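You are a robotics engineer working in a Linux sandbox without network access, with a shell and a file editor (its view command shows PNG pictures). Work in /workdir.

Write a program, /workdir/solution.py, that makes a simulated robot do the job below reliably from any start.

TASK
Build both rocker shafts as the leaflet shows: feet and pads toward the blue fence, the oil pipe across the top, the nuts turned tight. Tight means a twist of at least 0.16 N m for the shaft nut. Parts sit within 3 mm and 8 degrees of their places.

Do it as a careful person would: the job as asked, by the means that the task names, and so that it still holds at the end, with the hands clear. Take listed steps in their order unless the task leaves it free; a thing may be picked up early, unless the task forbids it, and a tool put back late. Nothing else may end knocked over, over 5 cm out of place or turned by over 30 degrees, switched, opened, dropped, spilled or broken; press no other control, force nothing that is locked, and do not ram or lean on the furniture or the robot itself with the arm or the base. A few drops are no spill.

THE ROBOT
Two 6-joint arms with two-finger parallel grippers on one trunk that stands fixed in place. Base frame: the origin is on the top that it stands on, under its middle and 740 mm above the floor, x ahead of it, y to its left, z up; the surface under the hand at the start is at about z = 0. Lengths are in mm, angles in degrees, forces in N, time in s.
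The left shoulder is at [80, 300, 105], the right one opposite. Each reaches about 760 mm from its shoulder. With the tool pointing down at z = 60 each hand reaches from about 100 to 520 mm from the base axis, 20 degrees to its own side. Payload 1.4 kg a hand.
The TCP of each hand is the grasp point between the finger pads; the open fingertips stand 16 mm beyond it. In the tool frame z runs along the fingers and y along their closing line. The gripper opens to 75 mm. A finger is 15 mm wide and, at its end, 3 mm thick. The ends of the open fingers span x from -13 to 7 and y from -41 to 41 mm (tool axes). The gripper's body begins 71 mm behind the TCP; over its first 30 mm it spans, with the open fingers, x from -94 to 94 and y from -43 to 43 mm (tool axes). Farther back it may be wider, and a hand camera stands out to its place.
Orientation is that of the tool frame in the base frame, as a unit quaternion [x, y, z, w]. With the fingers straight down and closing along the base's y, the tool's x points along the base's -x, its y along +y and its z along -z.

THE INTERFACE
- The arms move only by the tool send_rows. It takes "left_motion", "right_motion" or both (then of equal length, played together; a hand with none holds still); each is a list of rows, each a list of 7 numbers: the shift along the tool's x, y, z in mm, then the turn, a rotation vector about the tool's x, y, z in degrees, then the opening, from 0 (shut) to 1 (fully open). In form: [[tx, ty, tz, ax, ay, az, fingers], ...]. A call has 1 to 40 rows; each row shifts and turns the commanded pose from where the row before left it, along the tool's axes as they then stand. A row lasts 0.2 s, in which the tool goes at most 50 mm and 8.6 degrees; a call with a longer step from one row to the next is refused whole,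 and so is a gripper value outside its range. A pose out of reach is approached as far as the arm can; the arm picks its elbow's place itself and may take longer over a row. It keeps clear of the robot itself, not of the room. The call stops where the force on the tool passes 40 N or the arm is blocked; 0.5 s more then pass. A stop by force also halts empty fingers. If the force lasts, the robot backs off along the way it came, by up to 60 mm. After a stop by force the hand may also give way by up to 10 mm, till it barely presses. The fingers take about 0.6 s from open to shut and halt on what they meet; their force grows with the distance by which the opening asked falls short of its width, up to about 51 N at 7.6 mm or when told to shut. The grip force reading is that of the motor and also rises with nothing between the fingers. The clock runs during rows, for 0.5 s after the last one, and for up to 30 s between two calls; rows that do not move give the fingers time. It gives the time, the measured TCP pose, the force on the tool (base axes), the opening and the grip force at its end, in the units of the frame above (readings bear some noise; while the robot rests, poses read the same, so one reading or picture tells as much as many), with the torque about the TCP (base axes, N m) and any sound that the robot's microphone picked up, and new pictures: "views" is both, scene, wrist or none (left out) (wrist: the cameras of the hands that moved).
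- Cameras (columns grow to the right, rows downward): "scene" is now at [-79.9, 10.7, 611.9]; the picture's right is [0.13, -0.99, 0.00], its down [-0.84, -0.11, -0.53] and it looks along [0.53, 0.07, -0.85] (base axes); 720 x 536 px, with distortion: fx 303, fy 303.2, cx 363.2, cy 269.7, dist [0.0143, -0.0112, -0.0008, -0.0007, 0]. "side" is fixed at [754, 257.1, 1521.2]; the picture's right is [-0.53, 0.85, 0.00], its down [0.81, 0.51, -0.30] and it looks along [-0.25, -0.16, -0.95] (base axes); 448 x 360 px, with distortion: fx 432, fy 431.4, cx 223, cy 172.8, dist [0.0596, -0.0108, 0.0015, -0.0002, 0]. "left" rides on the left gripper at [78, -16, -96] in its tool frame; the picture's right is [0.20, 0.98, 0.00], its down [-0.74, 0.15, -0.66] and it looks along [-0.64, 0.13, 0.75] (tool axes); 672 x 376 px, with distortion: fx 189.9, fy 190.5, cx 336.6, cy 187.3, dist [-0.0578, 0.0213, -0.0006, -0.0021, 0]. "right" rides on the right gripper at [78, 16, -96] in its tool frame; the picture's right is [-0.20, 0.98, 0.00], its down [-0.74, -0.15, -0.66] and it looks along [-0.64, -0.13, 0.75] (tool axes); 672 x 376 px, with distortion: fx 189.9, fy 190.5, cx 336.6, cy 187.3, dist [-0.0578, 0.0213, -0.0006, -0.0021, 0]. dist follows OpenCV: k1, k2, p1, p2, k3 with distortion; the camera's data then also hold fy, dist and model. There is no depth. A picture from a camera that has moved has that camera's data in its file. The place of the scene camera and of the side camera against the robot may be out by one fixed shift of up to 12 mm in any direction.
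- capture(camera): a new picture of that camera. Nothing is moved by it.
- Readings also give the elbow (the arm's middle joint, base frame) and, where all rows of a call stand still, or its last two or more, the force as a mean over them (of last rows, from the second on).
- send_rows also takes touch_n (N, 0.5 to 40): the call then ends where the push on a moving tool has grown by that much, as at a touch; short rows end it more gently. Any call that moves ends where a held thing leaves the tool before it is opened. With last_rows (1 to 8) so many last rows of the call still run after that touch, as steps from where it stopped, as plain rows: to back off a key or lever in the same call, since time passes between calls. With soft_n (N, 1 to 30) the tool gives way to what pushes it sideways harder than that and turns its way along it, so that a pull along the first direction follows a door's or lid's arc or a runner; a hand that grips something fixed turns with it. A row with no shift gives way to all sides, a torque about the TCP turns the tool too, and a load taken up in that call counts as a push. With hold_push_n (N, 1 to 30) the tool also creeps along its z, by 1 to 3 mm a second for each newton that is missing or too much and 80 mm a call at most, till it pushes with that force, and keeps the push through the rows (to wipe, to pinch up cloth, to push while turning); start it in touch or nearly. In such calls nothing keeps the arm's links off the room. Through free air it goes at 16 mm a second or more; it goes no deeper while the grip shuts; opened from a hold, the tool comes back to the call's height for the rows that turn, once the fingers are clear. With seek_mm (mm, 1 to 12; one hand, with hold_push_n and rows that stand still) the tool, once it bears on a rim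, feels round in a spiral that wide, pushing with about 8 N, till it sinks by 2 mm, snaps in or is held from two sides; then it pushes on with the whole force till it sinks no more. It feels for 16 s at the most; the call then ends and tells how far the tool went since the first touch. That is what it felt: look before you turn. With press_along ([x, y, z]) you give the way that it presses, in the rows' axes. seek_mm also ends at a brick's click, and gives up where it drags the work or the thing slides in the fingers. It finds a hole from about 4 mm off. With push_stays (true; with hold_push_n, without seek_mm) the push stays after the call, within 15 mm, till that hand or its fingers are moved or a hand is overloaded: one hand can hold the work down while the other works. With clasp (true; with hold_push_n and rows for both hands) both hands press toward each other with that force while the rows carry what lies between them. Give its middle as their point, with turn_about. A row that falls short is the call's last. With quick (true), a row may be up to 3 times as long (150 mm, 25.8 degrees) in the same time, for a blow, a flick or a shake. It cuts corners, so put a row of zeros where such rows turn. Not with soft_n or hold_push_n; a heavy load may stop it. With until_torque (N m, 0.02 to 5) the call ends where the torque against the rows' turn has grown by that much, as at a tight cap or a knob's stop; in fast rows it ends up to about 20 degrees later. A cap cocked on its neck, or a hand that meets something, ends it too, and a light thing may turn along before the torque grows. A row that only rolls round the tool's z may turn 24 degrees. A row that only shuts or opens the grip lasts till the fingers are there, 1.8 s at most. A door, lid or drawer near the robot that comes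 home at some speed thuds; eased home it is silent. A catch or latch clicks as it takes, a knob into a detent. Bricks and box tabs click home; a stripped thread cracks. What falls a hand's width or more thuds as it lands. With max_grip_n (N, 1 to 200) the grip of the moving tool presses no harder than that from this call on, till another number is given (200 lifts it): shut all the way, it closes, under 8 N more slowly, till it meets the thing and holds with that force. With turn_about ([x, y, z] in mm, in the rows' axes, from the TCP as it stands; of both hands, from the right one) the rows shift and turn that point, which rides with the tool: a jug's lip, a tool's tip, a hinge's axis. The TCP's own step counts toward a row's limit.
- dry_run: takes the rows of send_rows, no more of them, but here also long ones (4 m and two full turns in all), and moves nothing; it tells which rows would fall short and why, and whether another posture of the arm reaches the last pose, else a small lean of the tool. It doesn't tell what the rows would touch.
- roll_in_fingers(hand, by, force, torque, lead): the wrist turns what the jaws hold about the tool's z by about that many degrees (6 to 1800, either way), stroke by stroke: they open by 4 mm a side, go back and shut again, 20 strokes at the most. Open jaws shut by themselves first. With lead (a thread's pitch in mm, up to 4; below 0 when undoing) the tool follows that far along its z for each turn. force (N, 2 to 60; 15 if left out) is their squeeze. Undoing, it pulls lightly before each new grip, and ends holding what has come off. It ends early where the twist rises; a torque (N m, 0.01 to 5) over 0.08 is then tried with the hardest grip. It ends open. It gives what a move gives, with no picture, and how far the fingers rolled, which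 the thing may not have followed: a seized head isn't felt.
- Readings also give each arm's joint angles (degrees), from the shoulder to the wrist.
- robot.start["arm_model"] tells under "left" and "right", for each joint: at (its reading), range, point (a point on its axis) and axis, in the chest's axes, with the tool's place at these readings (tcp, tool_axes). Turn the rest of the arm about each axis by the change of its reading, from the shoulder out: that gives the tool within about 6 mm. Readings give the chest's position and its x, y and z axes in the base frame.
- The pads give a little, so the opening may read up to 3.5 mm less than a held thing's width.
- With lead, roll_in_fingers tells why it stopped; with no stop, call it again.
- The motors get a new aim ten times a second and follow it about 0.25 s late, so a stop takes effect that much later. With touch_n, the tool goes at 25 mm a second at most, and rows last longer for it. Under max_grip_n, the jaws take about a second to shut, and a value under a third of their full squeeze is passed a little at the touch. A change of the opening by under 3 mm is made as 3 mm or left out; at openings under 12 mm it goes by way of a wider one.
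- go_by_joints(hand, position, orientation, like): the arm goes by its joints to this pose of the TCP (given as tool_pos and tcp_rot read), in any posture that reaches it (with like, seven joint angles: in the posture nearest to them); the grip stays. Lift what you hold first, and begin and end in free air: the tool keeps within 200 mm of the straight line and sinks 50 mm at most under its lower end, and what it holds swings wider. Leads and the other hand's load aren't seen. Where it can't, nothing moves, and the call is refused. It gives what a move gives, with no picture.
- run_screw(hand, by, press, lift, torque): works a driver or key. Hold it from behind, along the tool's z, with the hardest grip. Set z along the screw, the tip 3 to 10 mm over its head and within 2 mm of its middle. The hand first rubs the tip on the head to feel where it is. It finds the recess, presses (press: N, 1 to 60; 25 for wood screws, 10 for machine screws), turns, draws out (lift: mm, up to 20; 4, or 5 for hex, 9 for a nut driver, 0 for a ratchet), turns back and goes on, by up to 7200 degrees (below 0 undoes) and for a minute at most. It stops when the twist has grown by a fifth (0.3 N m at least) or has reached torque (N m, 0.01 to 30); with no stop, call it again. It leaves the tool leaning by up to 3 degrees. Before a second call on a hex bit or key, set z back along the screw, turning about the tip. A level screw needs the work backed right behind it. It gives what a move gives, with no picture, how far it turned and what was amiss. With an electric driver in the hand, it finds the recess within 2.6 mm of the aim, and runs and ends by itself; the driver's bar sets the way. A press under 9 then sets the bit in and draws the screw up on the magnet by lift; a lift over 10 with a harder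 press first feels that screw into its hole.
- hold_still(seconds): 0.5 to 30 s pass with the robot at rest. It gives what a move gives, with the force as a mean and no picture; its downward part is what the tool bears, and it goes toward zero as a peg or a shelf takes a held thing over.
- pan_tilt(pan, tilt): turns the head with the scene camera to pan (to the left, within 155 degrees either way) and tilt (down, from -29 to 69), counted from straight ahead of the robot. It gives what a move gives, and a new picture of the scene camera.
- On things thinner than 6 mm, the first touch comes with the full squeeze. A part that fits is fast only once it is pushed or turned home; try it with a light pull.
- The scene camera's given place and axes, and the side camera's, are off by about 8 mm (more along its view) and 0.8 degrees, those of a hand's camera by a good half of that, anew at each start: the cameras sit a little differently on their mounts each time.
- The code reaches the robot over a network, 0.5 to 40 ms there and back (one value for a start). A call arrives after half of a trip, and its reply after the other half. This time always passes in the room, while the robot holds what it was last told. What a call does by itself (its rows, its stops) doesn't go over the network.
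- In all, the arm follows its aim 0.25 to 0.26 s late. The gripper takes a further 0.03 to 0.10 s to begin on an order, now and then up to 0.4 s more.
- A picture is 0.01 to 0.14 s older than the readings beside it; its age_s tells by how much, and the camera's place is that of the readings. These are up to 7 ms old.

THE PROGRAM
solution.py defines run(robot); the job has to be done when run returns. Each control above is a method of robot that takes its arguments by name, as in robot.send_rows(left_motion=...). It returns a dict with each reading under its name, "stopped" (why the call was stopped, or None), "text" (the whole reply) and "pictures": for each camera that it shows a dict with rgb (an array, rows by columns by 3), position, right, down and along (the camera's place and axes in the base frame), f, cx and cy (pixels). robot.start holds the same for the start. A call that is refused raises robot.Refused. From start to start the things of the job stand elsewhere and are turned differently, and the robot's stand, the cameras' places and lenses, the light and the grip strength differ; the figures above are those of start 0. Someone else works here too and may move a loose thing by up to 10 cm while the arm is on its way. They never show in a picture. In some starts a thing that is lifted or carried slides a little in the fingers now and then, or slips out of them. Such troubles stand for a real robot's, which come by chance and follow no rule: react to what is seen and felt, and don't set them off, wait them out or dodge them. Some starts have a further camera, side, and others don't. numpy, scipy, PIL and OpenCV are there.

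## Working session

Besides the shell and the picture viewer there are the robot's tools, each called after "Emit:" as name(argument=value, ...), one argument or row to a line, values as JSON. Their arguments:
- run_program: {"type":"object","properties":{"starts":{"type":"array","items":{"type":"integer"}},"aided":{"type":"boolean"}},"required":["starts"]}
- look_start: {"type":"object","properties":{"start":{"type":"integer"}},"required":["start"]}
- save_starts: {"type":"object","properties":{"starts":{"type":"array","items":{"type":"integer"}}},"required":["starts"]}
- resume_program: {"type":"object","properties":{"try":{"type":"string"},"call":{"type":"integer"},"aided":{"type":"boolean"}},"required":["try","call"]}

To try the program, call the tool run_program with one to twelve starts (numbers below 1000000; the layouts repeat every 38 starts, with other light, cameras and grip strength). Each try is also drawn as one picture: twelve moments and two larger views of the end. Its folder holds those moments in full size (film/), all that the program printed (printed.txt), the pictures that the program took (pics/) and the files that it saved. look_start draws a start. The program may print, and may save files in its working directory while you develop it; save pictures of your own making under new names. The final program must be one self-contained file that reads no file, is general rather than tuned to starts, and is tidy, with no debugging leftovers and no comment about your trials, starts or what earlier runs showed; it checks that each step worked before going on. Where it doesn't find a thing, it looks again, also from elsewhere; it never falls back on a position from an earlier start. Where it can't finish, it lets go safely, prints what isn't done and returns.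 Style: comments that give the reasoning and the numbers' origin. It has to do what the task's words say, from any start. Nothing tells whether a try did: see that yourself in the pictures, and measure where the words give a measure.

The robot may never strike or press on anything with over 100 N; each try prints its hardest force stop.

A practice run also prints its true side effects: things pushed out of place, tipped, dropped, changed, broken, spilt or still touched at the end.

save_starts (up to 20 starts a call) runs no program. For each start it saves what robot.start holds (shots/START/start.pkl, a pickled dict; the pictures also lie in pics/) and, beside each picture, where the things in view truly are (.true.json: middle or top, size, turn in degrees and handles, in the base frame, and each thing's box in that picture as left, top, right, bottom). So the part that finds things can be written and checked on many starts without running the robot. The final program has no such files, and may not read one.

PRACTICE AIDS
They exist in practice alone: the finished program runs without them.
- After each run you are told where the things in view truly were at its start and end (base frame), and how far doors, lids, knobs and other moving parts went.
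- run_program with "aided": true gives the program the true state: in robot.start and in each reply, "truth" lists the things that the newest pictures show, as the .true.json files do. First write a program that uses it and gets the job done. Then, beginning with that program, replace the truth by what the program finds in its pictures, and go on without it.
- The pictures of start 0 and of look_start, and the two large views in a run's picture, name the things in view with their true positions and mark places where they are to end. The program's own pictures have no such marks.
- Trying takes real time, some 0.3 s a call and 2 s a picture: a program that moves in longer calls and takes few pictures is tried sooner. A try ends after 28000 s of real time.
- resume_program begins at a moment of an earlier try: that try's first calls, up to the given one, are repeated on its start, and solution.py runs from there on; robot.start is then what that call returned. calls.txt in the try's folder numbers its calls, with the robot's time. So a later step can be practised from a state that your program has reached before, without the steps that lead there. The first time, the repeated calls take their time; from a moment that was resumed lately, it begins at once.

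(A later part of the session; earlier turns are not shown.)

```bash
cd /workdir; cat src/f_arm.py src/g_plan.py
```

```text
# ----------------------------------------------------------------------------
# One arm: moves that allow for its joints' friction, and pictures that correct its readings.
# ----------------------------------------------------------------------------
class Trouble(Exception):
    """A step didn't work out; the caller looks again and tries anew."""


FULL_GAP = 75.0
BACKLASH = np.array([0.2, 0.04, 0.03, 0.04, 0.05, 0.03])    # degrees each way, seen in pictures


class Arm:
    def __init__(self, robot, hand):
        self.robot, self.hand, self.chain = robot, hand, Chain(hand)
        self.sample_view = View(robot.start["pictures"][hand])
        self.mount, _ = fit_mount(self.sample_view, hand, robot.start[hand + "_finger_gap"])
        self.sample_view.cover_gripper(self.mount, FULL_GAP)
        self.opening = FULL_GAP
        self.arrival = None     # the pose in free air from which the present close work began
        self.bound_for = None   # the posture for which it last set out
        self.play, self.motors = np.zeros(6), None
        self.read(robot.start)
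        self.command = None     # the commanded joints; unknown at first and after a stop

    def read(self, reply):
        rot = Rotation.from_quat(reply[self.hand + "_tcp_rot"]).as_matrix()
        motors = inverse(self.hand, pose(rot, reply[self.hand + "_tool_pos"]))
        if self.motors is not None:
            self.play = np.clip(self.play + motors - self.motors, -BACKLASH, BACKLASH)
            self.chain.moved(norm((motors - self.motors) * JOINT_TRAVEL))
        self.motors, self.q = motors, motors - self.play
        self.gap = reply[self.hand + "_finger_gap"]
        self.force = np.array(reply[self.hand + "_wrist_force"])
        self.torque = np.array(reply[self.hand + "_wrist_torque"])

    @property
    def tool(self):
        return self.chain.tool(self.q)

    def lag(self, q, way):
        """By how much the joints trail their command (degrees) when they have moved this way.

        It is friction, which grows with a joint's load, and a little sag; fitted to many stops.
        """
        levers = gravity_levers(self.hand, q)
        return (way * ([0.38, 0.45, 0.55, 0.62, 0.5, 0.65] + np.abs(levers) * [0, 0.95, 1.05, 0, 5, 0])
                - levers * [0, 0.35, 0.5, 2, 10, 0])

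    def rest_command(self):
        """Rows count from the commanded pose, which can't be read: set it to where the arm is."""
        tool = forward(self.hand, np.clip(self.motors, JOINT_LOW + 1, JOINT_HIGH - 1))
        like = [*self.motors[:2], 0.0, *self.motors[2:]]
        self.command = inverse(self.hand, tool)
        try:
            self.read(self.robot.go_by_joints(
                hand=self.hand, position=tool[:3, 3].tolist(), like=[float(a) for a in like],
                orientation=Rotation.from_matrix(tool[:3, :3]).as_quat().tolist()))
        except self.robot.Refused:
            pass    # the command stays, and after a stop that is close to the arm's pose anyway

    def send(self, commands, **options):
        """One row for each set of commanded joints. Tells whether a stop asked for has ended it."""
        commands = self.split(np.clip(commands, JOINT_LOW + 0.1, JOINT_HIGH - 0.1))
        poses = forward(self.hand, np.vstack([self.command, commands]))
        rows = np.c_[six(inv(poses[:-1]) @ poses[1:]), np.full(len(commands), self.opening / FULL_GAP)]
        for k in range(0, len(rows), 40):
            reply = self.robot.send_rows(**{self.hand + "_motion": rows[k:k + 40].tolist()}, **options)
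            self.read(reply)
            if reply["stopped"]:
                self.rest_command()
                if options.keys() & {"touch_n", "until_torque"}:
                    return True
                raise Trouble("the %s arm was stopped: %s" % (self.hand, reply["stopped"]))
            if "out of reach" in reply["text"]:
                self.rest_command()
                raise Trouble("the %s arm fell short" % self.hand)
        self.command = commands[-1]
        return False

    def follow(self, postures, stride, rest=3, **options):
        """Go through closely spaced postures at stride mm a row, easing in and out, and rest.

        Each joint's command leads by its lag. A joint that goes on the way it came keeps the lag
        that it has, for the first degrees.
        """
        if self.command is None:
            self.rest_command()
        postures = np.vstack([self.q, postures])
        moves = six(inv(forward(self.hand, postures[:-1])) @ forward(self.hand, postures[1:]))
        # A row may turn 8.6 degrees and go 50 mm, so a degree counts like 6 mm.
        way = np.r_[0, np.cumsum(np.maximum(norm(moves[:, :3], axis=1), 6 * norm(moves[:, 3:], axis=1)))]
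        count = int(way[-1] / stride) + 2
        speeds = np.minimum(1, np.minimum(np.arange(count) + 1, count - np.arange(count)) / 2.2)
        marks = np.cumsum(speeds) / speeds.sum() * way[-1]
        stations = np.array([np.interp(marks, way, joint) for joint in postures.T]).T
        lag = self.command - self.motors
        came = np.sign(lag) * (np.abs(lag) > 0.5 * np.abs(self.lag(self.q, np.sign(lag))))
        extra = np.clip(lag - self.lag(self.q, came), -0.5, 0.5)
        at, command, commands = self.q.copy(), self.command.copy(), []
        for station in stations:
            moving = np.abs(station - at) * JOINT_TRAVEL > 0.4
            going = np.sign(station - at)
            extra = extra * np.where(moving, (going == came) * np.exp(-np.abs(station - at) / 12), 1)
            command = np.where(moving, station + going * BACKLASH + self.lag(station, going) + extra, command)
            at = np.where(moving, station, at)
            commands.append(command)
        return self.send(commands + [command] * rest, **options)

    def split(self, commands):
        """Halve the rows that are too long for the robot."""
        commands = np.vstack([self.command, commands])
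        while True:
            poses = forward(self.hand, commands)
            moves = six(inv(poses[:-1]) @ poses[1:])
            long = np.flatnonzero((norm(moves[:, :3], axis=1) > 49) | (norm(moves[:, 3:], axis=1) > 8.5))
            if not len(long):
                return commands[1:]
            commands = np.insert(commands, long + 1, (commands[long] + commands[long + 1]) / 2, 0)

    def travel(self, goal, room, balls=None, stride=40):
        """Go to the posture goal by a clear way."""
        fingers, self.bound_for = finger_balls(self.gap), goal
        balls = fingers if balls is None else np.vstack([fingers, balls])
        for margin in (25, 12):
            way = find_way(room, self.chain, self.q, goal, balls, margin)
            if way is not None:
                return self.go_through(way[1:], stride)
        raise Trouble("no clear way for the %s arm" % self.hand)

    def go_through(self, postures, stride=40):
        self.arrival = None
        self.follow(np.vstack([joint_line(a, b, 8)[1:] for a, b in zip([self.q, *postures], postures)]), stride)
        self.arrival = self.tool

    def back_out(self):
        """Leave close work the way it was begun, upward first."""
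        if self.arrival is not None:
            self.glide(shifted(self.tool, (0, 0, max(0, self.arrival[2, 3] - self.tool[2, 3]))), self.arrival)

    def balls(self):
        """The gripper's body and the links, in the base frame."""
        return carried(self.chain.links(self.q)[-1], arm_balls(self.chain, self.q[None])[0])

    def glide(self, *tools, stride=8, **options):
        """Go through these true poses in straight lines."""
        poses = [self.tool]
        for tool in tools:
            poses += list(between(poses[-1], tool, int(norm(six(inv(poses[-1]) @ tool)) / 3) + 1))
        postures = self.chain.solve(np.array(poses[1:]))
        if leeway(postures).min() < min(-1.0, leeway(self.q) - 1):
            raise Trouble("the %s arm can't reach there" % self.hand)
        return self.follow(postures, stride, **options)

    def settle(self, tool, within=1.5, tries=4):
        """Nudge the joints through their friction till the tool is at this pose. In free air only.

        The shoulder and the elbow stick and slip in jumps of 3 mm or so; what is left after them
        is taken out by the wrist, at the price of a slight tilt.
        """
        for _ in range(tries):
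            off = tool[:3, 3] - self.tool[:3, 3]
            if norm(off * (1, 1, 0.6)) < within:
                break
            need = self.chain.solve(tool) - self.q
            need[:3] *= np.abs(need[:3]) > (0.25, 0.35, 0.35)
            slopes = (self.chain.tool(self.q + np.eye(6)) - self.tool)[:, :3, 3].T
            left, wrist = (off - slopes @ need) * (1, 1, 0.3), slopes[:, 3:5] * np.c_[[1, 1, 0.3]]
            need[3:5] += np.linalg.solve(wrist.T @ wrist + np.eye(2), wrist.T @ left)
            way = np.sign(need)
            # A joint that turns back is asked a little too little, so that it doesn't overshoot.
            lead = way * np.maximum((self.command - self.motors) * way, 0.8 * self.lag(self.q, way) * way)
            self.send([np.where(np.abs(need) * JOINT_TRAVEL > 0.35,
                                self.q + need + way * BACKLASH + lead,
                                self.motors + 0.8 * (self.command - self.motors))] * 3)

    def grip(self, opening, **options):
        if self.command is None:
            self.rest_command()
        self.opening = opening
        self.send(np.array([self.command] * 2), **options)

    def look(self):
        """A picture of the hand camera, placed by what is known of the arm so far."""
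        view = View(self.robot.capture(camera=self.hand)["pictures"][self.hand])
        view.cover_gripper(self.mount, self.gap)
        view.frame = self.tool @ self.mount
        return view

    def sight(self, view, shape, frame, free=(1e-3, 1e-3, 1e-3), blockers=(), search=None):
        """Fit a shape that lies at about frame, with this spread of x, y and yaw."""
        tool, prior = self.tool, np.zeros((9, 9))
        prior[:6, :6], prior[6:, 6:] = self.chain.doubt(self.q), np.diag(np.square(free))
        fit = Fit(view, shape, lambda x: inv(tool @ nudge(x[..., :6]) @ self.mount)
                  @ slid(frame, x[..., 6], x[..., 7], x[..., 8]), prior, blockers)
        if search:
            fit.search(search)
        return fit.refine()

    def learn(self, fit):
        """Correct the arm by a fit from sight; gives the shape's pose."""
        self.chain.learn(self.q, fit.x[:6], fit.covariance()[:6, :6])
        fit.view.frame = self.tool @ self.mount
        return fit.view.frame @ fit.frame_of(fit.x)


# ----------------------------------------------------------------------------
# Choosing holds. A part stays level, so one hold has to do both where it lies and where it goes.
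# ----------------------------------------------------------------------------
HOVER = 45.0        # the hand looks at a part from this far over its hold
OVER_STUD = STUD_TOP + 14
SPARE = 20.0        # the fingers open this much wider than the part to take it
LET_GO = 7.0        # and this much to let it go next to the fence
NUT_SPARE = 12.0    # and this much to swing round a nut's corners
PASSING_GAP = 42.0  # the opening with which they pass either side of a hub


def above(tools, height):
    """These poses, raised in the plane between the fingers, so that they pass the part."""
    way = (0, 0, 1) - tools[..., 2, 1:2] * tools[..., :3, 1]
    return shifted(tools, height * way / way[..., 2:])


def hover(tools):
    """Over these poses, and a little toward the hand: that keeps far ones within reach."""
    return shifted(above(tools, HOVER), -15 * tools[..., :3, 2] * (1, 1, 0))


def comfort(chain, room, tools, gap):
    """A mark for each of the tool's poses: -inf where it is out of reach or too near something."""
    q = chain.solve(tools)
    marks = np.minimum(leeway(q), 14) / 2
    good = marks > 1
    marks[~good] = -np.inf
    if good.any():
        bulk = room.bulk(chain, q[good])
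        tips = room.tips(chain, tools[good], finger_balls(gap[good] if np.ndim(gap) else gap), bench=False)
        marks[good] += np.where((bulk > 5) & (tips > 1.5),
                                np.minimum(bulk, 25) / 2.5 + np.minimum(tips, 8), -np.inf)
        marks[good] -= room.dislike(chain, tools[good])
    return marks


def visit_marks(chain, room, tools, gap):
    """How well the hand comes down to these poses."""
    marks = comfort(chain, room, tools, gap)
    good = np.isfinite(marks)
    marks[good] = np.minimum(marks[good], comfort(chain, room, hover(tools[good]), gap[good] if np.ndim(gap) else gap))
    return marks


def bench_marks(chain, room, kind, frames, wanted=None):
    """marks[frame, turn, hold]: how well the hand takes the part there, or sets it down."""
    frames = frames[:, None] @ flat(0, 0, 0, kind.turns)
    marks = np.full(frames.shape[:2] + (len(kind.holds),), -np.inf)
    for k in np.flatnonzero(np.isfinite(wanted)) if wanted is not None else range(len(kind.holds)):
        hold = kind.holds[k]
        low = visit_marks(chain, room, hold.at(frames.reshape(-1, 4, 4)), hold.width + SPARE)
        marks[..., k] = low.reshape(frames.shape[:2]) - hold.awkward
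    return marks


def shaft_marks(chain, room, kind, seat):
    """marks[turn, hold] for putting a part on its seat, and how far over it the hand must let go.

    The fence and the shaft's top keep the gripper from the lower seats; the part slides the rest.
    """
    heights = np.r_[np.arange(OVER_STUD - seat[2, 3], 0, -4.0), 0]
    marks = np.full((len(kind.turns), len(kind.holds)), -np.inf)
    drops = np.zeros(marks.shape)
    for (i, yaw), (k, hold) in product(enumerate(kind.turns), enumerate(kind.holds)):
        tools = seat @ flat(0, 0, heights, yaw) @ hold.tool
        reach = leeway(chain.solve(tools)).min() if hold.pitch >= 20 else 0
        if reach < 3:
            continue
        clear = np.isfinite(comfort(chain, room, tools, hold.width + LET_GO))
        last = np.argmin(np.r_[clear, False]) - 1
        # The part must be well on the shaft by then; the pipe and the nuts go all the way.
        if last >= 0 and heights[last] <= max(0, SHOULDER_Z - 25 - seat[2, 3]):
            drops[i, k] = heights[last]
            # A steep hand sees the part and the stud from above, not edge on.
            marks[i, k] = (min(reach, 12) - 0.25 * heights[last] - 0.3 * hold.pitch
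                           - room.dislike(chain, tools[0]))
    return marks, drops


def stand_off(tools):
    """These poses, drawn back level from the shaft."""
    return shifted(tools, -35 * turn(2, heading_of(tools))[..., 0])


def squaring(seat):
    """Ways to push a rocker true: the poses in which both fingertips touch its front, either side of
    the hub, those to start from, and the opening."""
    back = np.c_[FINGER_BACK, 0 * FINGER_Z, FINGER_Z]
    tools = []
    for rot in attitude(90, np.arange(25, 60, 5.0)):
        # The tips reach 9 mm down the rocker's side, which stands 8.7 mm before the shaft.
        edge = back @ rot.T
        reach = np.interp(edge[0, 2] + np.array([0, 9]), edge[:, 2], edge[:, 1]).max()
        tools.append(seat @ pose(rot, (0, -8.7 - reach, 5 - edge[0, 2])))
    return np.array(tools), shifted(np.array(tools), -12 * seat[:3, 1]), PASSING_GAP


def pressing(seat, kind, along):
    """The same to press a part down, with the fingertips astride the shaft, along mm beyond its axis."""
    heading, pitch = (grid.ravel() for grid in np.meshgrid(np.arange(30, 151, 15.0), np.arange(25, 60, 5.0)))
    rots = attitude(heading, pitch)
    tools = seat @ pose(rots, (0, 0, kind.height) + along * turn(2, heading)[..., 0]
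                        - rots @ (FINGER_FACE, 0, FINGER_Z[0]))
    # From as high as it can hang, but not from where the tips could land on the shaft's shoulder.
    rise = np.clip(SHOULDER_Z - 3 - seat[2, 3] - kind.height, 14, 50)
    return tools, shifted(tools, (0, 0, rise)), 2 * SHAFT_RADIUS + 3.4


def best_of(marks):
    """The highest mark and its indices."""
    return (marks.max(), *np.unravel_index(marks.argmax(), marks.shape))


def widest_swing(chain, room, seat):
    """The hold on a nut that can turn it farthest in one stroke: its mark, the hold and the headings."""
    headings = np.arange(-60, 241, 5.0)
    best = (-np.inf, None, None)
    for hold in NUT.holds[1:]:
        marks = np.min([comfort(chain, room, seat @ flat(0, 0, z, headings) @ hold.tool, hold.width + NUT_SPARE)
                        for z in (0, 12, OVER_STUD - seat[2, 3])], 0)
        for count in (23, 21, 13, 11):      # strokes of 110, 100, 60 or 50 degrees
            spans = np.lib.stride_tricks.sliding_window_view(marks, count).min(1)
            mark = spans.max() + 0.6 * count - 0.2 * hold.pitch
            if mark > best[0]:
                best = (mark, hold, headings[[spans.argmax() + count - 1, spans.argmax()]])
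    return best


PADS = np.array([(x, side * 0.01, z, 0) for side in (-1, 1) for x in (3, -3) for z in (14.5, 9)])


class Pinches:
    """Rough holds on a part as it lies, drawn at random. They only have to shift it on the bench, so
    the hand may lean any way and come skewed: the closing fingers turn the part square.

    tools are the tool's poses in the part's frame before the fingers close, held those after it.
    """

    def __init__(self, part, count=40000):
        kind, draw = part.kind, np.random.default_rng(0)
        x, y, z, heading, roll, width = kind.pinches[draw.integers(len(kind.pinches), size=count)].T
        lines = flat(0, 0, 0, draw.choice(kind.turns, count)) @ flat(x, y, z, heading) @ pose(turn(0, roll))
        skews = draw.normal(size=(count, 3)) * (15, 0, 35) * draw.random((count, 1))
        square = lines @ nudge(np.c_[0 * skews, skews]) @ inv(lines)
        tools = part.frame @ square @ lines @ pose(at=(0, 0, 0), rot=turn(1, draw.uniform(0, 360, count)) @ turn(
            2, draw.choice((0, 180), count))) @ pose(at=(0, 0, -10))
        down = tools[:, 2, 2] < -0.5
        tools, square, skews, width, off = tools[down], square[down], skews[down], width[down], np.hypot(x, y)[down]
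        gaps = np.minimum(width + draw.choice((12, 20, 36), len(width)), FULL_GAP)
        ground = max(0, lowest(part.frame, kind.balls)) + draw.uniform(0.5, 3, len(width))
        tools = inv(part.frame) @ above(tools, np.maximum(0, ground - finger_height(tools, gaps))[:, None])
        # How deep the pads of the shallower finger would be in the part, 4 mm on from the touch.
        bite = -kind.gaps(carried(tools, finger_balls(width - 8, PADS))).reshape(-1, 2, 4).min(2).max(1)
        k = np.flatnonzero(bite > 1.4)[:5000]
        clear = np.min([kind.gaps(carried(tools[k], finger_balls(gaps[k], balls))).min(1)
                        for balls in np.array_split(FINGERS, 8)], 0)
        marks = (np.minimum(clear - 6, 0) + 2 * np.minimum(bite[k] - 3.5, 0) - np.abs(skews[k]) @ (0.15, 0, 0.12)
                 - off[k] / 20)
        k, self.marks = k[clear > 2], marks[clear > 2]
        self.tools, self.held, self.gaps = tools[k], inv(square[k]) @ tools[k], gaps[k]


def finger_height(tools, gaps):
    return lowest(tools, FINGERS) - gaps / 2 * np.abs(tools[:, 2, 1])


def best_shift(chain, room, part, pinches, spots, onward):
    """The best way to bring a part to one of the spots, whose marks are onward: its mark, the pinch's
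    number and the part's pose as it is let go.

    A part that has tipped over is put down as nearly upright as the hand can, and falls the rest.
    """
    draw = np.random.default_rng(0)
    taken = pinches.marks + visit_marks(chain, room, part.frame @ pinches.tools, pinches.gaps)
    if not np.isfinite(taken).any() or not len(spots):
        return -np.inf, None, None
    k = draw.choice(np.flatnonzero(np.isfinite(taken)), 30000)
    tilts = draw.uniform(0, lean_of(part.frame), len(k))
    axes = turn(2, draw.uniform(0, 360, len(k)))[..., 0]
    rests = nudge(np.c_[0 * axes, axes * tilts[:, None]])
    rests[:, 2, 3] -= lowest(rests, part.kind.balls)
    drops = np.maximum(0, 0.5 - finger_height(rests @ pinches.held[k], pinches.gaps[k]))
    rests[:, 2, 3] += drops
    tools, costs = rests @ pinches.held[k], 0.3 * tilts + 0.5 * drops
    fit = (lowest(tools, body_balls(chain.hand)) > 7) & (tools[:, 2, 2] < -0.25) & (np.abs(tools[:, 2, 1]) < 0.85)
    n = draw.choice(np.argsort(np.where(fit, costs - taken[k], np.inf))[:min(1000, fit.sum())], 8000)
    j = draw.integers(len(spots), size=len(n))
    goals = spots[j] @ flat(0, 0, 0, draw.choice(part.kind.turns, len(n))) @ rests[n]
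    stages = np.array([taken[k[n]], visit_marks(chain, room, goals @ pinches.held[k[n]], pinches.gaps[k[n]]),
                       onward[j]])
    mark, best = best_of(stages.min(0) + 0.1 * stages.sum(0) - costs[n])
    return mark, k[n[best]], goals[best]
```

```bash
cd /workdir; cat src/h_find.py
```

```text
# ----------------------------------------------------------------------------
# Finding the loose parts. The bench is green, and so are the parts' sides, which mirror it; but
# their top faces are grey, black or brass, so these stand out in red against green.
# ----------------------------------------------------------------------------
FOUND = 0.5     # the share of a shape's edges that a picture shows where the thing is there
CLOSE_SEARCH = ((1.5, 1000, 1.0),)
CLOSE_WIDTHS = (1.5, 1.2, 0.9, 0.7, 0.6, 0.6)
EXAMINED = 2.0  # the trust in a part for which all the ways in which it could lie have been tried
CELL = 2.0      # mm; the bench is searched in a view from straight above, with cells of this size
MAP_STEP = 10.0
BOX_TOP = 105.0     # the boxes on the bench are about 80 mm high
BENCH = np.stack(np.meshgrid(np.arange(-250, 951, MAP_STEP), np.arange(-1100, 1101, MAP_STEP), [0.0]), -1)[:, :, 0]
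WORK_AREA = 650.0   # parts are sought within an arm's length of the fixture


class Part:
    """trust tells how well it was seen; from 1 on there is little doubt of its kind and pose."""

    def __init__(self, kind, frame, trust=0.0):
        self.kind, self.frame, self.trust = kind, frame, trust

    def outline(self):
        """Its discs: x, y and radius."""
        return np.array(self.kind.blocks(self.frame))[:, [0, 1, 6]]

    def overlaps(self, other):
        a, b = self.outline()[:, None], other.outline()
        return (norm(a[..., :2] - b[:, :2], axis=2) < a[..., 2] + b[:, 2] - 5).any()


def templates(kind):
    """For each yaw: weights that add up the top face and take off a band round it.

    The band counts more than the face, so that the edge of a large grey thing scores nothing.
    """
    reach = np.ceil(((norm(kind.discs[:, :2], axis=1) + kind.discs[:, 2]).max() + 6) / CELL) * CELL
    steps = np.arange(-reach, reach + 0.1, CELL)
    grid = np.stack(np.meshgrid(steps, steps, [kind.height - 3.0]), -1).reshape(-1, 3)
    out = {}
    for yaw in np.arange(0, kind.period or 1, 4 if kind is PIPE else 10):
        points = grid @ turn(2, yaw)
        outside = np.min([(points @ planes[:, :3].T - planes[:, 3])[:, :-2].max(1)
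                          for planes in kind.shape.solids], 0)
        face = (outside < -0.3) & (np.min([norm(points[:, :2] - (x, 0), axis=1) - r
                                           for x, r in kind.bores], 0) > 0.3)
        band = (outside > 1.2) & (outside < 5.5)
        out[yaw] = (face / face.sum() - 1.25 * band / band.sum()).reshape(len(steps), -1).astype(np.float32)
    return out


TEMPLATES = {kind: templates(kind) for kind in KINDS}


def against_bench(view):
    """A picture's brightness and redness over those of the bench."""
    green = (view.tones[..., 1] < -0.2) & (view.tones[..., 2] < 0.05) & (view.mask == 0)
    level = np.median(view.tones[green], 0) if green.any() else np.zeros(3)
    return view.tones - level.astype(np.float32)


def pixel_size(eye, focal, points):
    """How many mm a pixel covers on level faces at these points, the slant taken in."""
    far = norm(points - eye, axis=-1)
    return far / focal * np.sqrt(far / np.maximum(eye[..., 2] - points[..., 2], 1))


def colour_doubt(part, view, tones, shown=True):
    """By how much the colours speak against a part. The bounds are those of some 700 sightings."""
    kind = part.kind
    pixels = view.project(place(part.frame, kind.face))
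    shown = view.shows(pixels) & shown
    if shown.sum() < 4:
        return 0.25
    bright, _, blue = np.median(sample(tones, pixels[shown]), 0)
    doubt = 4 * max(0, blue + 0.1 if kind in (WASHER, PIPE) else -0.02 - blue)       # brass or steel
    low, high = {PEDESTAL: (-0.1, 1), INLET: (-0.2, 1), EXHAUST: (-2, -0.3), SLEEVE: (-2, 0),
                 NUT: (-0.4, 1)}.get(kind, (-2, 1))
    if kind is WASHER and part.trust < EXAMINED and part.frame[2, 3] < SEAT_Z:    # the blue of the rack shows through it
        hole = view.project(place(part.frame, np.c_[circle(0, 0, 4), np.full(16, 2)]))
        doubt += 0.3 * ((np.median(sample(tones, hole)[:, 2]) > 0.03) != (part.frame[2, 3] > RACK_Z / 2))
    return doubt + 0.7 * max(0, low - bright, bright - high)


def judge(view, tones, kind, frame, contrast):
    """Fit a part's edges from about this pose, and tell how far it can be trusted."""
    camera = inv(view.frame) @ frame
    fit = Fit(view, kind.shape, lambda x: camera @ flat(x[..., 0], x[..., 1], 0, x[..., 2]),
              [2.5, 2.5, 6 if kind.period else 1e-3]).refine((1.5, 1.0, 0.7, 0.6))
    part = Part(kind, frame @ flat(*fit.x[:2], 0, fit.x[2]))
    # What is seen with its surroundings cut off may be a piece of something larger.
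    around = np.vstack([np.c_[circle(x, y, radius + 6, 8), np.full(8, top)] for x, y, radius, top in kind.discs])
    whole = view.shows(view.project(place(part.frame, around))).mean()
    blur = pixel_size(view.frame[:3, 3], view.focal[0], frame[:3, 3])
    match = fit.support + 0.5 * contrast - colour_doubt(part, view, tones) - (1 - whole)
    part.features = (match, contrast, fit.support, colour_doubt(part, view, tones), whole, blur)
    if fit.support > FOUND and match > 0.7:
        # Coarse pictures flatter a fit, and a small ring also fits the hub of a large part.
        part.trust = (match + 0.3 - 0.2 * max(blur, 1.2) + 0.08 * (len(kind.discs) > 1)
                      + 0.25 * (kind is PIPE))
    return part


def find_parts(view, coarsest):
    """The parts that a picture shows at a pixel size up to coarsest."""
    tones = against_bench(view)
    grey, brass = (np.clip((tones[..., 1] - low) / span, 0, 1) for low, span in ((0.08, 0.26), (0.2, 0.35)))
    eye = view.frame[:3, 3]
    near = BENCH[view.shows(view.project(BENCH)) & (pixel_size(eye, view.focal[0], BENCH) < coarsest)]
    if not len(near):
        return []
    xs, ys = (np.arange(near[:, k].min() - 60, near[:, k].max() + 60, CELL) for k in (0, 1))
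    found = []
    for kind, z in [(kind, 0) for kind in KINDS] + [(WASHER, RACK_Z)]:
        grid = np.stack(np.meshgrid(xs, ys, [z + kind.height - 1.0]), -1)[:, :, 0]
        pixels = view.project(grid)
        shown = view.shows(pixels)
        above = np.where(shown, sample(brass if kind in (WASHER, PIPE) else grey, pixels), 0.2)
        scores = np.array([cv2.filter2D(above.astype(np.float32), -1, t) for t in TEMPLATES[kind].values()])
        best = scores.max(0) * (shown & (pixel_size(eye, view.focal[0], grid) < coarsest))
        peaks = np.argwhere((best > 0.27) & (best == cv2.dilate(best, np.ones((9, 9)))))
        for i, j in sorted(map(tuple, peaks), key=lambda at: -best[at])[:24]:
            frame = flat(xs[j], ys[i], z, list(TEMPLATES[kind])[scores[:, i, j].argmax()])
            if colour_doubt(Part(kind, frame), view, tones) < 0.45:
                # Seen from afar, a rocker's two ends look much alike.
                found += [judge(view, tones, kind, frame @ flat(0, 0, 0, yaw), best[i, j])
                          for yaw in {INLET: (0, 180), EXHAUST: (0, 180), NUT: (0, 30)}.get(kind, (0,))]
    return without_doubles([part for part in found if part.trust > 0])


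def fit_loosely(view, kind, frame, spread, blockers=()):
    """A fit that shifts a part and turns it about its centre, in the base's axes."""
    centre = pose(at=place(frame, kind.centre[None])[0])
    before, after = inv(view.frame) @ centre, inv(centre) @ frame
    return Fit(view, kind.shape, lambda x: before @ nudge(x) @ after, spread,
               [(shape, inv(frame) @ at) for shape, at in blockers])


def fit_twice(views, kind, frame, blockers, propped=False):
    """Fit a part to two views: the evidence, the lesser support and the pose. A propped part
    lies on something or leans against it."""
    covariance, fits = np.diag(np.square([2.0, 2, 2, 10, 10, 5] if propped else [2, 2, 0.5, 0.7, 0.7, 5])), []
    ray = frame[:3, 3] - views[0].frame[:3, 3]
    covariance[:3, :3] += propped * np.outer(ray, ray) * 0.06 ** 2
    for view in (*views, views[0]):
        fit = fit_loosely(view, kind, frame, covariance, blockers)
        if len(fits) < 2:
            fit.search(((2, 1000, 1.0), (1.2, 500, 0.4)))
        fits.append(fit.refine(CLOSE_WIDTHS))
        # The arm's place is known to about 0.7 mm and 0.3 degrees in each view.
        frame, covariance = view.frame @ fit.frame_of(fit.x), fit.covariance() + np.diag([0.5] * 3 + [0.1] * 3)
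    return sum(fit.evidence() for fit in fits[1:]), min(fit.support for fit in fits[1:]), frame


def guesses(view, kind, spot):
    """The likeliest poses of a part that rests in any way near the spot."""
    spread = 12 + kind.radius / 5
    fits = [fit_loosely(view, kind, flat(*spot, yaw) @ rest, [spread, spread, 0.3, 0.3, 0.3, 8])
            .search(((3, int(8 * spread ** 2), 1.0), (1.5, 500, 0.3))).refine(CLOSE_WIDTHS[:3])
            for rest in kind.rests for yaw in range(0, 360, 15)]
    return [view.frame @ fit.frame_of(fit.x) for fit in sorted(fits, key=Fit.evidence)[-8:]]


def find_fallen(views, kind, spots, work):
    """From two close views: the evidence for a part that lies in any way at one of the spots, and
    that part or None."""
    best, blockers, tones = (8.0, None), work.blockers(), [against_bench(view) for view in views]
    inner = np.vstack([kind.balls[:, :3], kind.centre]) @ np.eye(3, 4)      # these can't be inside the fixture
    for spot, order in product(spots, (views, views[::-1])):
        for guess, propped in product(guesses(order[0], kind, spot), (False, True)):
            evidence, support, frame = fit_twice(order, kind, guess, blockers, propped)
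            low = lowest(frame, kind.balls)
            if lean_of(frame) < 4:
                frame = flat(*frame[:2, 3], frame[2, 3] * (low > 4), yaw_of(frame))
            part = Part(kind, frame, EXAMINED)
            # A looser fit always meets more edges, so it has to be plainly better.
            evidence -= propped * (0.15 * abs(evidence) + 2)
            if (evidence > best[0] and support > 0.45 and -3 < low < SEAT_Z
                    and block_gaps(work.blocks(), carried(frame, inner)).min() > -2
                    and min(colour_doubt(part, *seen) for seen in zip(views, tones)) < 0.35):
                best, part.features = (evidence, part), (support, propped, min(colour_doubt(part, *seen) for seen in zip(views, tones)))
    return best


def without_doubles(parts):
    kept = []
    for part in sorted(parts, key=lambda part: -part.trust):
        if not any(part.overlaps(other) for other in kept):
            kept.append(part)
    return kept


class Bench:
    """The loose parts, and maps of the bench: what is bare, what stands on it, where something odd
    lies that is no known part, and (unseen) the chance that the pictures would have missed a part."""

    def __init__(self, fixture):
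        self.parts = []
        self.unseen = np.ones(BENCH.shape[:2], np.float32)
        self.bare, self.taken, self.card, self.odd = np.zeros((4,) + self.unseen.shape, bool)
        self.behind = place(inv(fixture), BENCH)[..., 1] > PLATE[3] + 30
        self.middle = fixture[:3, 3]
        self.to_large = self.to_tall = np.full(self.unseen.shape, 999, np.float32)

    def take_in(self, view, coarsest):
        """Bring the parts and the maps up to date with a picture in which all else is masked."""
        eye = view.frame[:3, 3]
        found = [part for part in find_parts(view, coarsest) if self.has_room(part.frame[:3, 3])]
        note("  found", *["%s(%d,%d)%.2f" % (p.kind.name[:3], *p.frame[:2, 3], p.trust) for p in found], parts=(view, found))
        for part in self.parts:     # what should show and doesn't, loses trust
            points = place(part.frame, part.kind.balls[:, :3])
            if (lean_of(part.frame) < 1 and view.shows(view.project(points)).all()
                    and pixel_size(eye, view.focal[0], points).max() < 0.8 * coarsest
                    and not any(new.kind is part.kind and new.overlaps(part) for new in found)):
                part.trust -= 0.35
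        self.parts = without_doubles(found + [part for part in self.parts if part.trust > 0.3])
        blur = pixel_size(eye, view.focal[0], BENCH)
        pixels = view.project(BENCH + (0, 0, 10))
        shown = view.shows(pixels) & (blur < coarsest)
        inside = cv2.erode(shown.astype(np.uint8), np.ones((5, 5))) > 0
        self.unseen *= np.where(inside, np.clip(0.1 * blur ** 1.5, 0.1, 0.8), 1)
        _, red, blue = np.moveaxis(sample(cv2.blur(against_bench(view), (3, 3)), pixels), -1, 0)
        view.cover_blocks([b for part in self.parts + found if part.trust >= 1 for b in part.kind.blocks(part.frame)])
        self.odd = np.where(shown, (red > 0.22) & view.shows(pixels), self.odd)

    def stray(self, blocks, near, reach, radius):
        """The middle of an odd patch of about this radius within reach of near, or None. The blocks
        are accounted for."""
        cells = BENCH[self.odd & self.has_room(BENCH) & (self.to_large > 20) & (norm(BENCH - near, axis=2) < reach)]
        cells = cells[block_gaps(blocks, np.c_[cells, 0 * cells[:, 0]]) > 0]
        if not len(cells):
            return None
        close = norm(cells[:, None] - cells, axis=2) < radius + 10
        spot = cells[np.argmax(np.minimum(close.sum(1), 4) / (150 + norm(cells - near, axis=1)))]
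        for _ in range(4):
            spot = cells[norm(cells - spot, axis=1) < radius + 10].mean(0)
        return spot

    def map_things(self, view):
        """Note from a head camera picture what is bare and where large things stand (the leaflet,
        boxes, the back rail). With no depth, all that they hide counts as theirs."""
        pixels = view.project(BENCH)
        _, red, blue = np.moveaxis(sample(cv2.blur(against_bench(view), (3, 3)), pixels), -1, 0)
        shown = view.shows(pixels)
        self.bare |= shown & (red < 0.15) & (np.abs(blue) < 0.12)
        self.taken |= shown & (red > 0.24)
        self.card |= shown & (red > 0.6) & (blue < -0.12)

        def wider_than(cells, count):
            return cv2.morphologyEx(cells.astype(np.uint8), cv2.MORPH_OPEN, np.ones((count, count)))

        large = wider_than(self.taken & ~self.bare & self.behind, 5)
        # What the arms hide between two large things counts as large, too.
        large = wider_than(1 - wider_than(1 - large, 21) > self.bare, 5)
        # The cardboard boxes are low; the widening takes in their labels.
        tall = wider_than(large > cv2.dilate(wider_than(self.card, 3), np.ones((9, 9))), 5)
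        self.to_large, self.to_tall = (MAP_STEP * (cv2.distanceTransform(1 - cells, cv2.DIST_L2, 5) - 0.5)
                                       for cells in (large, tall))

    def look_up(self, chart, points):
        return sample(chart, (points[..., :2] - BENCH[0, 0, :2]) / MAP_STEP)

    def has_room(self, points):
        return (self.look_up(self.to_large, points) > 0) & (norm(points - self.middle, axis=-1) < WORK_AREA)

    def big(self, balls):
        """How far these balls keep from the large things."""
        return np.minimum(np.maximum(self.look_up(self.to_large, balls), balls[..., 2] - BOX_TOP),
                          self.look_up(self.to_tall, balls)) - balls[..., 3]

    def is_bare(self, balls):
        bare = cv2.medianBlur(self.bare.astype(np.uint8), 3)
        return MAP_STEP * self.look_up(cv2.distanceTransform(bare, cv2.DIST_L2, 5), balls) > balls[..., 3] + 10


def lookouts(arm, room, points, sizes, weights, blockers, clearance=28):
    """Clear postures from which the arm's camera shows these balls, and how well it shows each.

    The arm's present posture is the first of them.
    """
    draw = np.random.default_rng(int(arm.q.sum() * 100) % 1000)
    count = 20000
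    around = points[draw.choice(len(points), count, p=weights / weights.sum())]
    q = arm.chain.solve(pose(attitude(draw.uniform(-180, 180, count), draw.uniform(0, 50, count)),
                             around + draw.uniform((-220, -220, 20), (220, 220, 230), (count, 3))))
    q = np.vstack([arm.q, q[leeway(q) > 5][:3000]])
    cameras = arm.chain.tool(q) @ arm.mount
    seen = place(inv(cameras), points)
    margin = sample(cv2.distanceTransform(1 - arm.sample_view.mask, cv2.DIST_L2, 3), arm.sample_view.pixels(seen))
    focal = arm.sample_view.focal[0]
    blur = pixel_size(cameras[:, None, :3, 3], focal, points)
    # Near the picture's rim things are drawn larger, by their depth rather than their distance.
    quality = (seen[..., 2] > 70) * (margin * seen[..., 2] > sizes * focal) * np.clip(2.4 - blur, 0, 1.5)
    best = np.argsort(-(quality @ weights)[1:])[:500] + 1
    best = np.r_[0, best[room.clearance(arm.chain, q[best], finger_balls(FULL_GAP)) > clearance][:120]]
    for k in best:
        shown = quality[k] > 0
        quality[k, shown] *= in_sight(cameras[k, :3, 3], points[shown], blockers)
    return q[best], quality[best]
```

```bash
cd /workdir; cat src/i_moves.py
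```

```text
# ----------------------------------------------------------------------------
# What a hand does with a part.
# ----------------------------------------------------------------------------
TIGHT = 0.16        # N m, as asked; twice that is applied, since the reading is a rough one
THREAD_PITCH = 1.75     # an M12 thread: the nut is 19 mm across its flats
NUT_HOME = 5.0      # a nut that stops higher than this over the pipe is merely stuck

# The bores have only half a millimetre of play, less than the arm can aim. So a part comes down
# tilted and a little off, is swept across till its low rim catches the shaft, which centres it,
# and is then righted. Columns: height over the shaft's rim, shift toward the hand, tilt (near
# side low), shift to the left, roll (left side low), swing about the shaft.
ROUND_ENTRY = [(3, 2.5, 7, 0, 0, 0), (-5, 2.5, 7, 0, 0, 0), (-7, -4, 7, 0, 0, 0), (-14, -2, 0, 0, 0, 0),
               (-20, 0, 0, 0, 0, 0)]
ENTRIES = {
    # The foot passes the fence by under a millimetre, so this sweep runs along the fence.
    PEDESTAL: [(6, 3, -1, 0, 0, 0), (-4, 3, -1, 0, 0, 0), (-6, 0, -1, 2, 4, 0), (-7, -2, 0, 2, 5, 0),
               (-8, -2, 0, -4, 5, 0), (-14, -1, 0, -2, 0, 0), (-20, 0, 0, 0, 0, 0)],
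    # The near eye goes on first, then the far one is swung across its stud.
    PIPE: [(3, 2, 4, 0, 0, 0), (-4, 2, 4, 0, 0, 0), (-5, -3, 4, 0, 0, 0), (-8, -1, 3, 0, 3, 1.2),
           (-11, 0, 0.5, 0, 3, 1.2), (-12, 0, 0, 0, 3, -1.2), (-15, 0, 0, 0, 0, -0.5), (-19, 0, 0, 0, 0, 0)],
    NUT: [(3, 2, 8, 0, 0, 0), (-4, 2, 8, 0, 0, 0), (-5, -3, 8, 0, 0, 0), (-8, -1.5, 0, 0, 0, 0),
          (-10, 0, 0, 0, 0, 0)]}


class Hand(Arm):
    """An arm with its load: kind is the part that it holds, hold the tool's pose in that part's frame."""

    def __init__(self, robot, hand):
        super().__init__(robot, hand)
        self.kind, self.hold, self.width = None, None, 0.0
        self.source = None      # where the load lay

    @property
    def part(self):
        return self.tool @ inv(self.hold)

    def load_balls(self):
        return None if self.kind is None else carried(inv(self.hold), self.kind.balls)

    def grips(self):
        """The pads give a little, so the opening reads up to 3.5 mm under the part's width."""
        return self.width - 5 < self.gap < self.width + 3.5

    def see_load(self, view, spread, blockers=()):
        """Correct the hold by a picture. The pads leave the part free along and about the heading's
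        level and upright axes only, and a loose fit would lock on the wrong rim; hence the spreads."""
        middle = flat(0, 0, self.kind.middle, heading_of(self.hold))

        def fit_from(sunk, tilt, spread):
            camera = inv(self.hold @ self.mount) @ middle @ nudge((0, 0, -sunk, 0, tilt, 0))
            return Fit(view, self.kind.shape, lambda x: camera @ nudge(x) @ inv(middle),
                       np.multiply(spread, [1, 0.3, 1.5, 0.3, 1.5, 2]), blockers)

        fit = fit_from(0, 0, spread).search(((1.5, 1000, 0.8),)).refine(CLOSE_WIDTHS)
        # It may have slid in the fingers; that has to be plain to be believed.
        loose = max((fit_from(sunk, tilt, 1.5).refine(CLOSE_WIDTHS[:3]) for sunk in (-2.5, 0, 2.5, 5, 8)
                     for tilt in (-20, -10, 0, 10, 20)), key=Fit.evidence).refine(CLOSE_WIDTHS[2:])
        note("  load", fit.x, fit.support, fit.evidence(), "slid", six(inv(fit.frame_of(fit.x) @ middle) @ loose.frame_of(loose.x) @ middle), loose.support, loose.evidence(), fit=fit)
        if loose.evidence() > 1.2 * fit.evidence() + 1.5:
            fit = loose
        if fit.support < 0.45:
            raise Trouble("the %s doesn't sit in the fingers as it should" % self.kind.name)
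        self.hold = inv(self.mount @ fit.frame_of(fit.x))

    def reach_for(self, part, tool_at, gap, room):
        """Bring the open fingers round a loose part, to tool_at(its pose); gives that pose. The part
        is looked at twice on the way, as it may have been moved."""
        kind, frame = part.kind, part.frame
        upright = lean_of(frame) < 1
        self.travel(self.chain.solve(hover(tool_at(frame))), room)
        self.grip(gap)
        for near in (False, True):
            view = self.look()
            spread, turned = (1.5, 2) if near else (6, 12 if kind is NUT else 6)
            fit = self.sight(view, kind.shape, frame, (spread, spread, turned if kind.period or not upright else 1e-3),
                             search=CLOSE_SEARCH if near else ((3, 3000, 1.2), (1.5, 1500, 0.4)))
            # From near by, the top is seen too flat to tell its colour.
            doubt = upright and not near and colour_doubt(
                Part(kind, view.frame @ fit.frame_of(fit.x), part.trust), view, against_bench(view))
            note("  see", kind.name, fit.x, fit.support, "colour", doubt, fit=fit)
            if fit.support < (FOUND if upright else 0.4) or doubt > 0.35:
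                raise Trouble("the %s isn't where it was" % kind.name)
            frame = self.learn(fit)
            target = tool_at(frame)
            if not near:
                self.glide(above(target, 24), above(target, 2))
            if self.tool[2, 3] > target[2, 3] + (7 if near else 16):
                raise Trouble("the fingers met something beside the %s" % kind.name)
            self.settle(target, 1.5 if self.tool[2, 3] > target[2, 3] - 1 else 1.0)
        note("  grasp off", six(inv(target) @ self.tool))
        return frame

    def pick_up(self, kind, hold, width=None):
        """Shut the fingers and lift; with no width, any that they meet will do."""
        self.grip(0)
        note("  gap", self.gap)
        self.hold, self.width = hold, width or max(self.gap + 1, 8)
        if not self.grips():
            raise Trouble("the fingers missed the %s" % kind.name)
        self.kind, self.source = kind, self.part
        self.glide(shifted(self.tool, (0, 0, 20)), hover(self.tool))

    def take(self, part, turn_by, hold, room):
        frame = self.reach_for(Part(part.kind, part.frame @ flat(0, 0, 0, turn_by), part.trust), hold.at,
                               min(FULL_GAP, hold.width + SPARE), room)
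        # The closing fingers push the part to the middle between them.
        grasp = inv(frame) @ self.tool
        self.pick_up(part.kind, grasp @ pose(at=(0, (inv(grasp) @ hold.middle)[1], 0)), hold.width)
        self.see_load(self.look(), 1.5)

    def shift(self, part, pinches, k, goal, room):
        """Move a part on the bench by a rough hold; gives the pose in which it should lie then."""
        self.reach_for(part, lambda frame: frame @ pinches.tools[k], pinches.gaps[k], room)
        self.pick_up(part.kind, pinches.held[k])
        return self.set_down(goal, room, pinches.gaps[k] - self.width)

    def let_go(self, spare):
        """The arm is eased first: opened under load, it would spring on against the work."""
        self.rest_command()
        self.kind = None
        self.grip(min(FULL_GAP, self.width + spare))

    def set_down(self, frame, room, spare=SPARE):
        """Put the load down; gives its pose as it is let go."""
        target = frame @ self.hold
        self.travel(self.chain.solve(hover(target)), room, self.load_balls())
        self.glide(shifted(target, (0, 0, 24)), shifted(target, (0, 0, 7)))
        if frame is self.source:    # that may be on the rack, whose ridges are only 10 mm wide
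            self.settle(shifted(target, (0, 0, 5)), 1.0)
        self.glide(shifted(target, (0, 0, -3)), stride=5)
        lies = self.part
        note("  set down", six(inv(frame) @ lies))
        if lies[2, 3] > frame[2, 3] + 12 and frame is not self.source:
            raise Trouble("something is in the way on the bench")
        self.let_go(spare)
        self.glide(above(self.tool, 24), hover(self.tool), stride=12)
        return lies

    def aim(self, work):
        """One picture gives the load's place in the hand and the hand's place at the fixture."""
        view = self.look()
        self.see_load(view, 1, work.blockers(self.part))
        work.sight(self, view)

    def thread(self, work, seat, drop, room):
        """Put the load on its shaft or stud, lower it to drop over its seat and let it go."""
        kind = self.kind
        on_stud = kind in (PIPE, NUT)
        rim = STUD_TOP if on_stud else SHOULDER_Z
        heading = heading_of(inv(work.fixture) @ seat @ self.hold)
        x = (inv(work.fixture) @ seat)[0, 3]
        if kind is PIPE:
            heading = 180 * round(heading / 180)
            x = SHAFT_X[heading != 0]
        axis = work.fixture @ flat(x, 0, 0, 90 if kind is PEDESTAL else heading)
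        level = shifted(seat, (0, 0, -seat[2, 3]))

        def at(z, back=0, tilt=0, side=0, roll=0, swing=0):
            return (axis @ pose(turn(2, swing) @ turn(1, -tilt) @ turn(0, -roll), (-back, side, z))
                    @ inv(axis) @ level @ self.hold)

        def height():
            return self.part[2, 3]

        self.travel(self.chain.solve(at(OVER_STUD, 0, 3)), room, self.load_balls())
        self.aim(work)
        self.settle(at(STUD_TOP + 8, 0, 3), 1.5)
        ready = (STUD_TOP + 5, 1.5, 3) if on_stud else (SHOULDER_Z + 12, 1.5, 2)
        if not on_stud:
            self.glide(at(STUD_TOP - 6, 0, 2), at(*ready), stride=6)
            if height() > STUD_TOP - 6:
                raise Trouble("the %s didn't go over the stud" % kind.name)
        entry = np.array(ENTRIES.get(kind, ROUND_ENTRY), float) + (rim, 0, 0, 0, 0, 0)
        # Should it miss, the next tries go a little to either side.
        for back, side in ((0, 0), (0, 0), (0, 1.5), (0, -1.5), (1.5, 0), (-1.5, 0)):
            self.aim(work)
            self.settle(at(*ready, side), 1.0)
            self.glide(*[at(*step) for step in entry + (0, back, 0, side, 0, 0)], stride=4)
            note("  entry", six(inv(level) @ self.part), self.force)
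            if height() < rim - (4 if kind is NUT else 9):
                break
            self.glide(at(rim + 4), at(*ready), stride=6)
        else:
            raise Trouble("the %s doesn't go on" % kind.name)
        last = seat[2, 3] + drop
        if kind is not NUT:
            for z in np.linspace(height(), last, int(max(0, height() - last) / 30) + 2)[1:]:
                self.glide(at(z))
                note("  down", z, six(inv(level) @ self.part), self.force)
                if height() > z + 8:
                    break       # the hand holds it against the shaft; let go, it slides freely
        self.let_go(LET_GO)
        self.glide(at(OVER_STUD), stride=14)

    def push(self, work, tool, start, gap, airspace):
        """Push a part on its shaft with the fingertips, from the pose start to a little beyond tool."""
        way = tool[:3, 3] - start[:3, 3]
        self.grip(PASSING_GAP)
        self.travel(self.chain.solve(stand_off(start)), airspace)
        work.sight(self, self.look())
        self.glide(start)
        self.settle(start, 1.2)
        self.grip(gap)
        self.glide(shifted(tool, 4 * way / norm(way)), stride=4)
        note("  push", 180 - lean_of(tool), six(inv(tool) @ self.tool), self.force)
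        self.glide(start, stand_off(start))

    def see_nut(self, work, frame, spread):
        """The pose of a nut on its stud, from about this one; spread is that of its height."""
        off = work.measure(self, Part(NUT, frame), spread, 0.35)    # the fingers hide much of it
        if off is None:
            raise Trouble("the nut isn't on its stud")
        return frame @ flat(0, 0, *off[2:])

    def tighten(self, work, seat, hold, headings, room):
        """Run a nut down in strokes and turn it tight. Gives the twist.

        The wrist can't point straight down at this height, so the whole hand swings round the stud.
        """
        start, end = headings
        self.width, friction = hold.width, 0.15

        def at(z, heading):
            return seat @ flat(0, 0, z - seat[2, 3], heading) @ hold.tool

        def heading():
            return wrap(heading_of(inv(seat) @ self.tool) - 90) + 90

        def swing(z, to, **options):
            return self.glide(*[at(z, h) for h in np.linspace(
                heading(), to, int(abs(to - heading()) / 10) + 2)[1:]], **options)

        def close_on(z, to):
            swing(z, to, stride=45)
            self.settle(at(z, to), 2, 2)
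            self.grip(0)
            if not self.grips():
                raise Trouble("the fingers missed the nut")

        self.grip(hold.width + NUT_SPARE)
        self.travel(self.chain.solve(at(OVER_STUD, start)), room)
        nut = self.see_nut(work, shifted(seat, (0, 0, 8)), 5)
        self.glide(at(nut[2, 3], start))
        for stroke in range(70):
            # A free nut is turned square by the closing fingers, so any heading will do for it.
            close_on(nut[2, 3], start)
            met = swing(nut[2, 3] - 1.5, end, stride=45, until_torque=0.22)
            note("  stroke", stroke, heading(), self.torque, met, self.gap)
            friction = friction if met else self.torque[2]
            self.let_go(NUT_SPARE)
            nut = shifted(nut, (0, 0, -THREAD_PITCH * (start - heading()) / 360))
            if met or stroke % 4 == 0:
                nut = self.see_nut(work, nut, 2)
            if not met or nut[2, 3] > seat[2, 3] + NUT_HOME:
                continue
            # That stop lets the arm spring back, which may loosen the nut. So the last bit is done
            # slowly, from a fresh grip on the flats, and the arm is only eased after it.
            close_on(nut[2, 3], start + 10 - (start + 10 - yaw_of(inv(seat) @ nut)) % 60)
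            for by in (2, 3.5, 5, 6.5, 8, 10, 12):
                swing(nut[2, 3], max(heading() - by, end - 10), stride=6)
                twist = self.torque[2] - friction
                note("  tight", by, heading(), self.torque, self.gap)
                if twist > 2 * TIGHT:
                    break
            self.let_go(NUT_SPARE)
            if twist > 2 * TIGHT:
                self.glide(at(OVER_STUD, heading()), stride=12)
                return twist
        raise Trouble("the nut doesn't come home")
```

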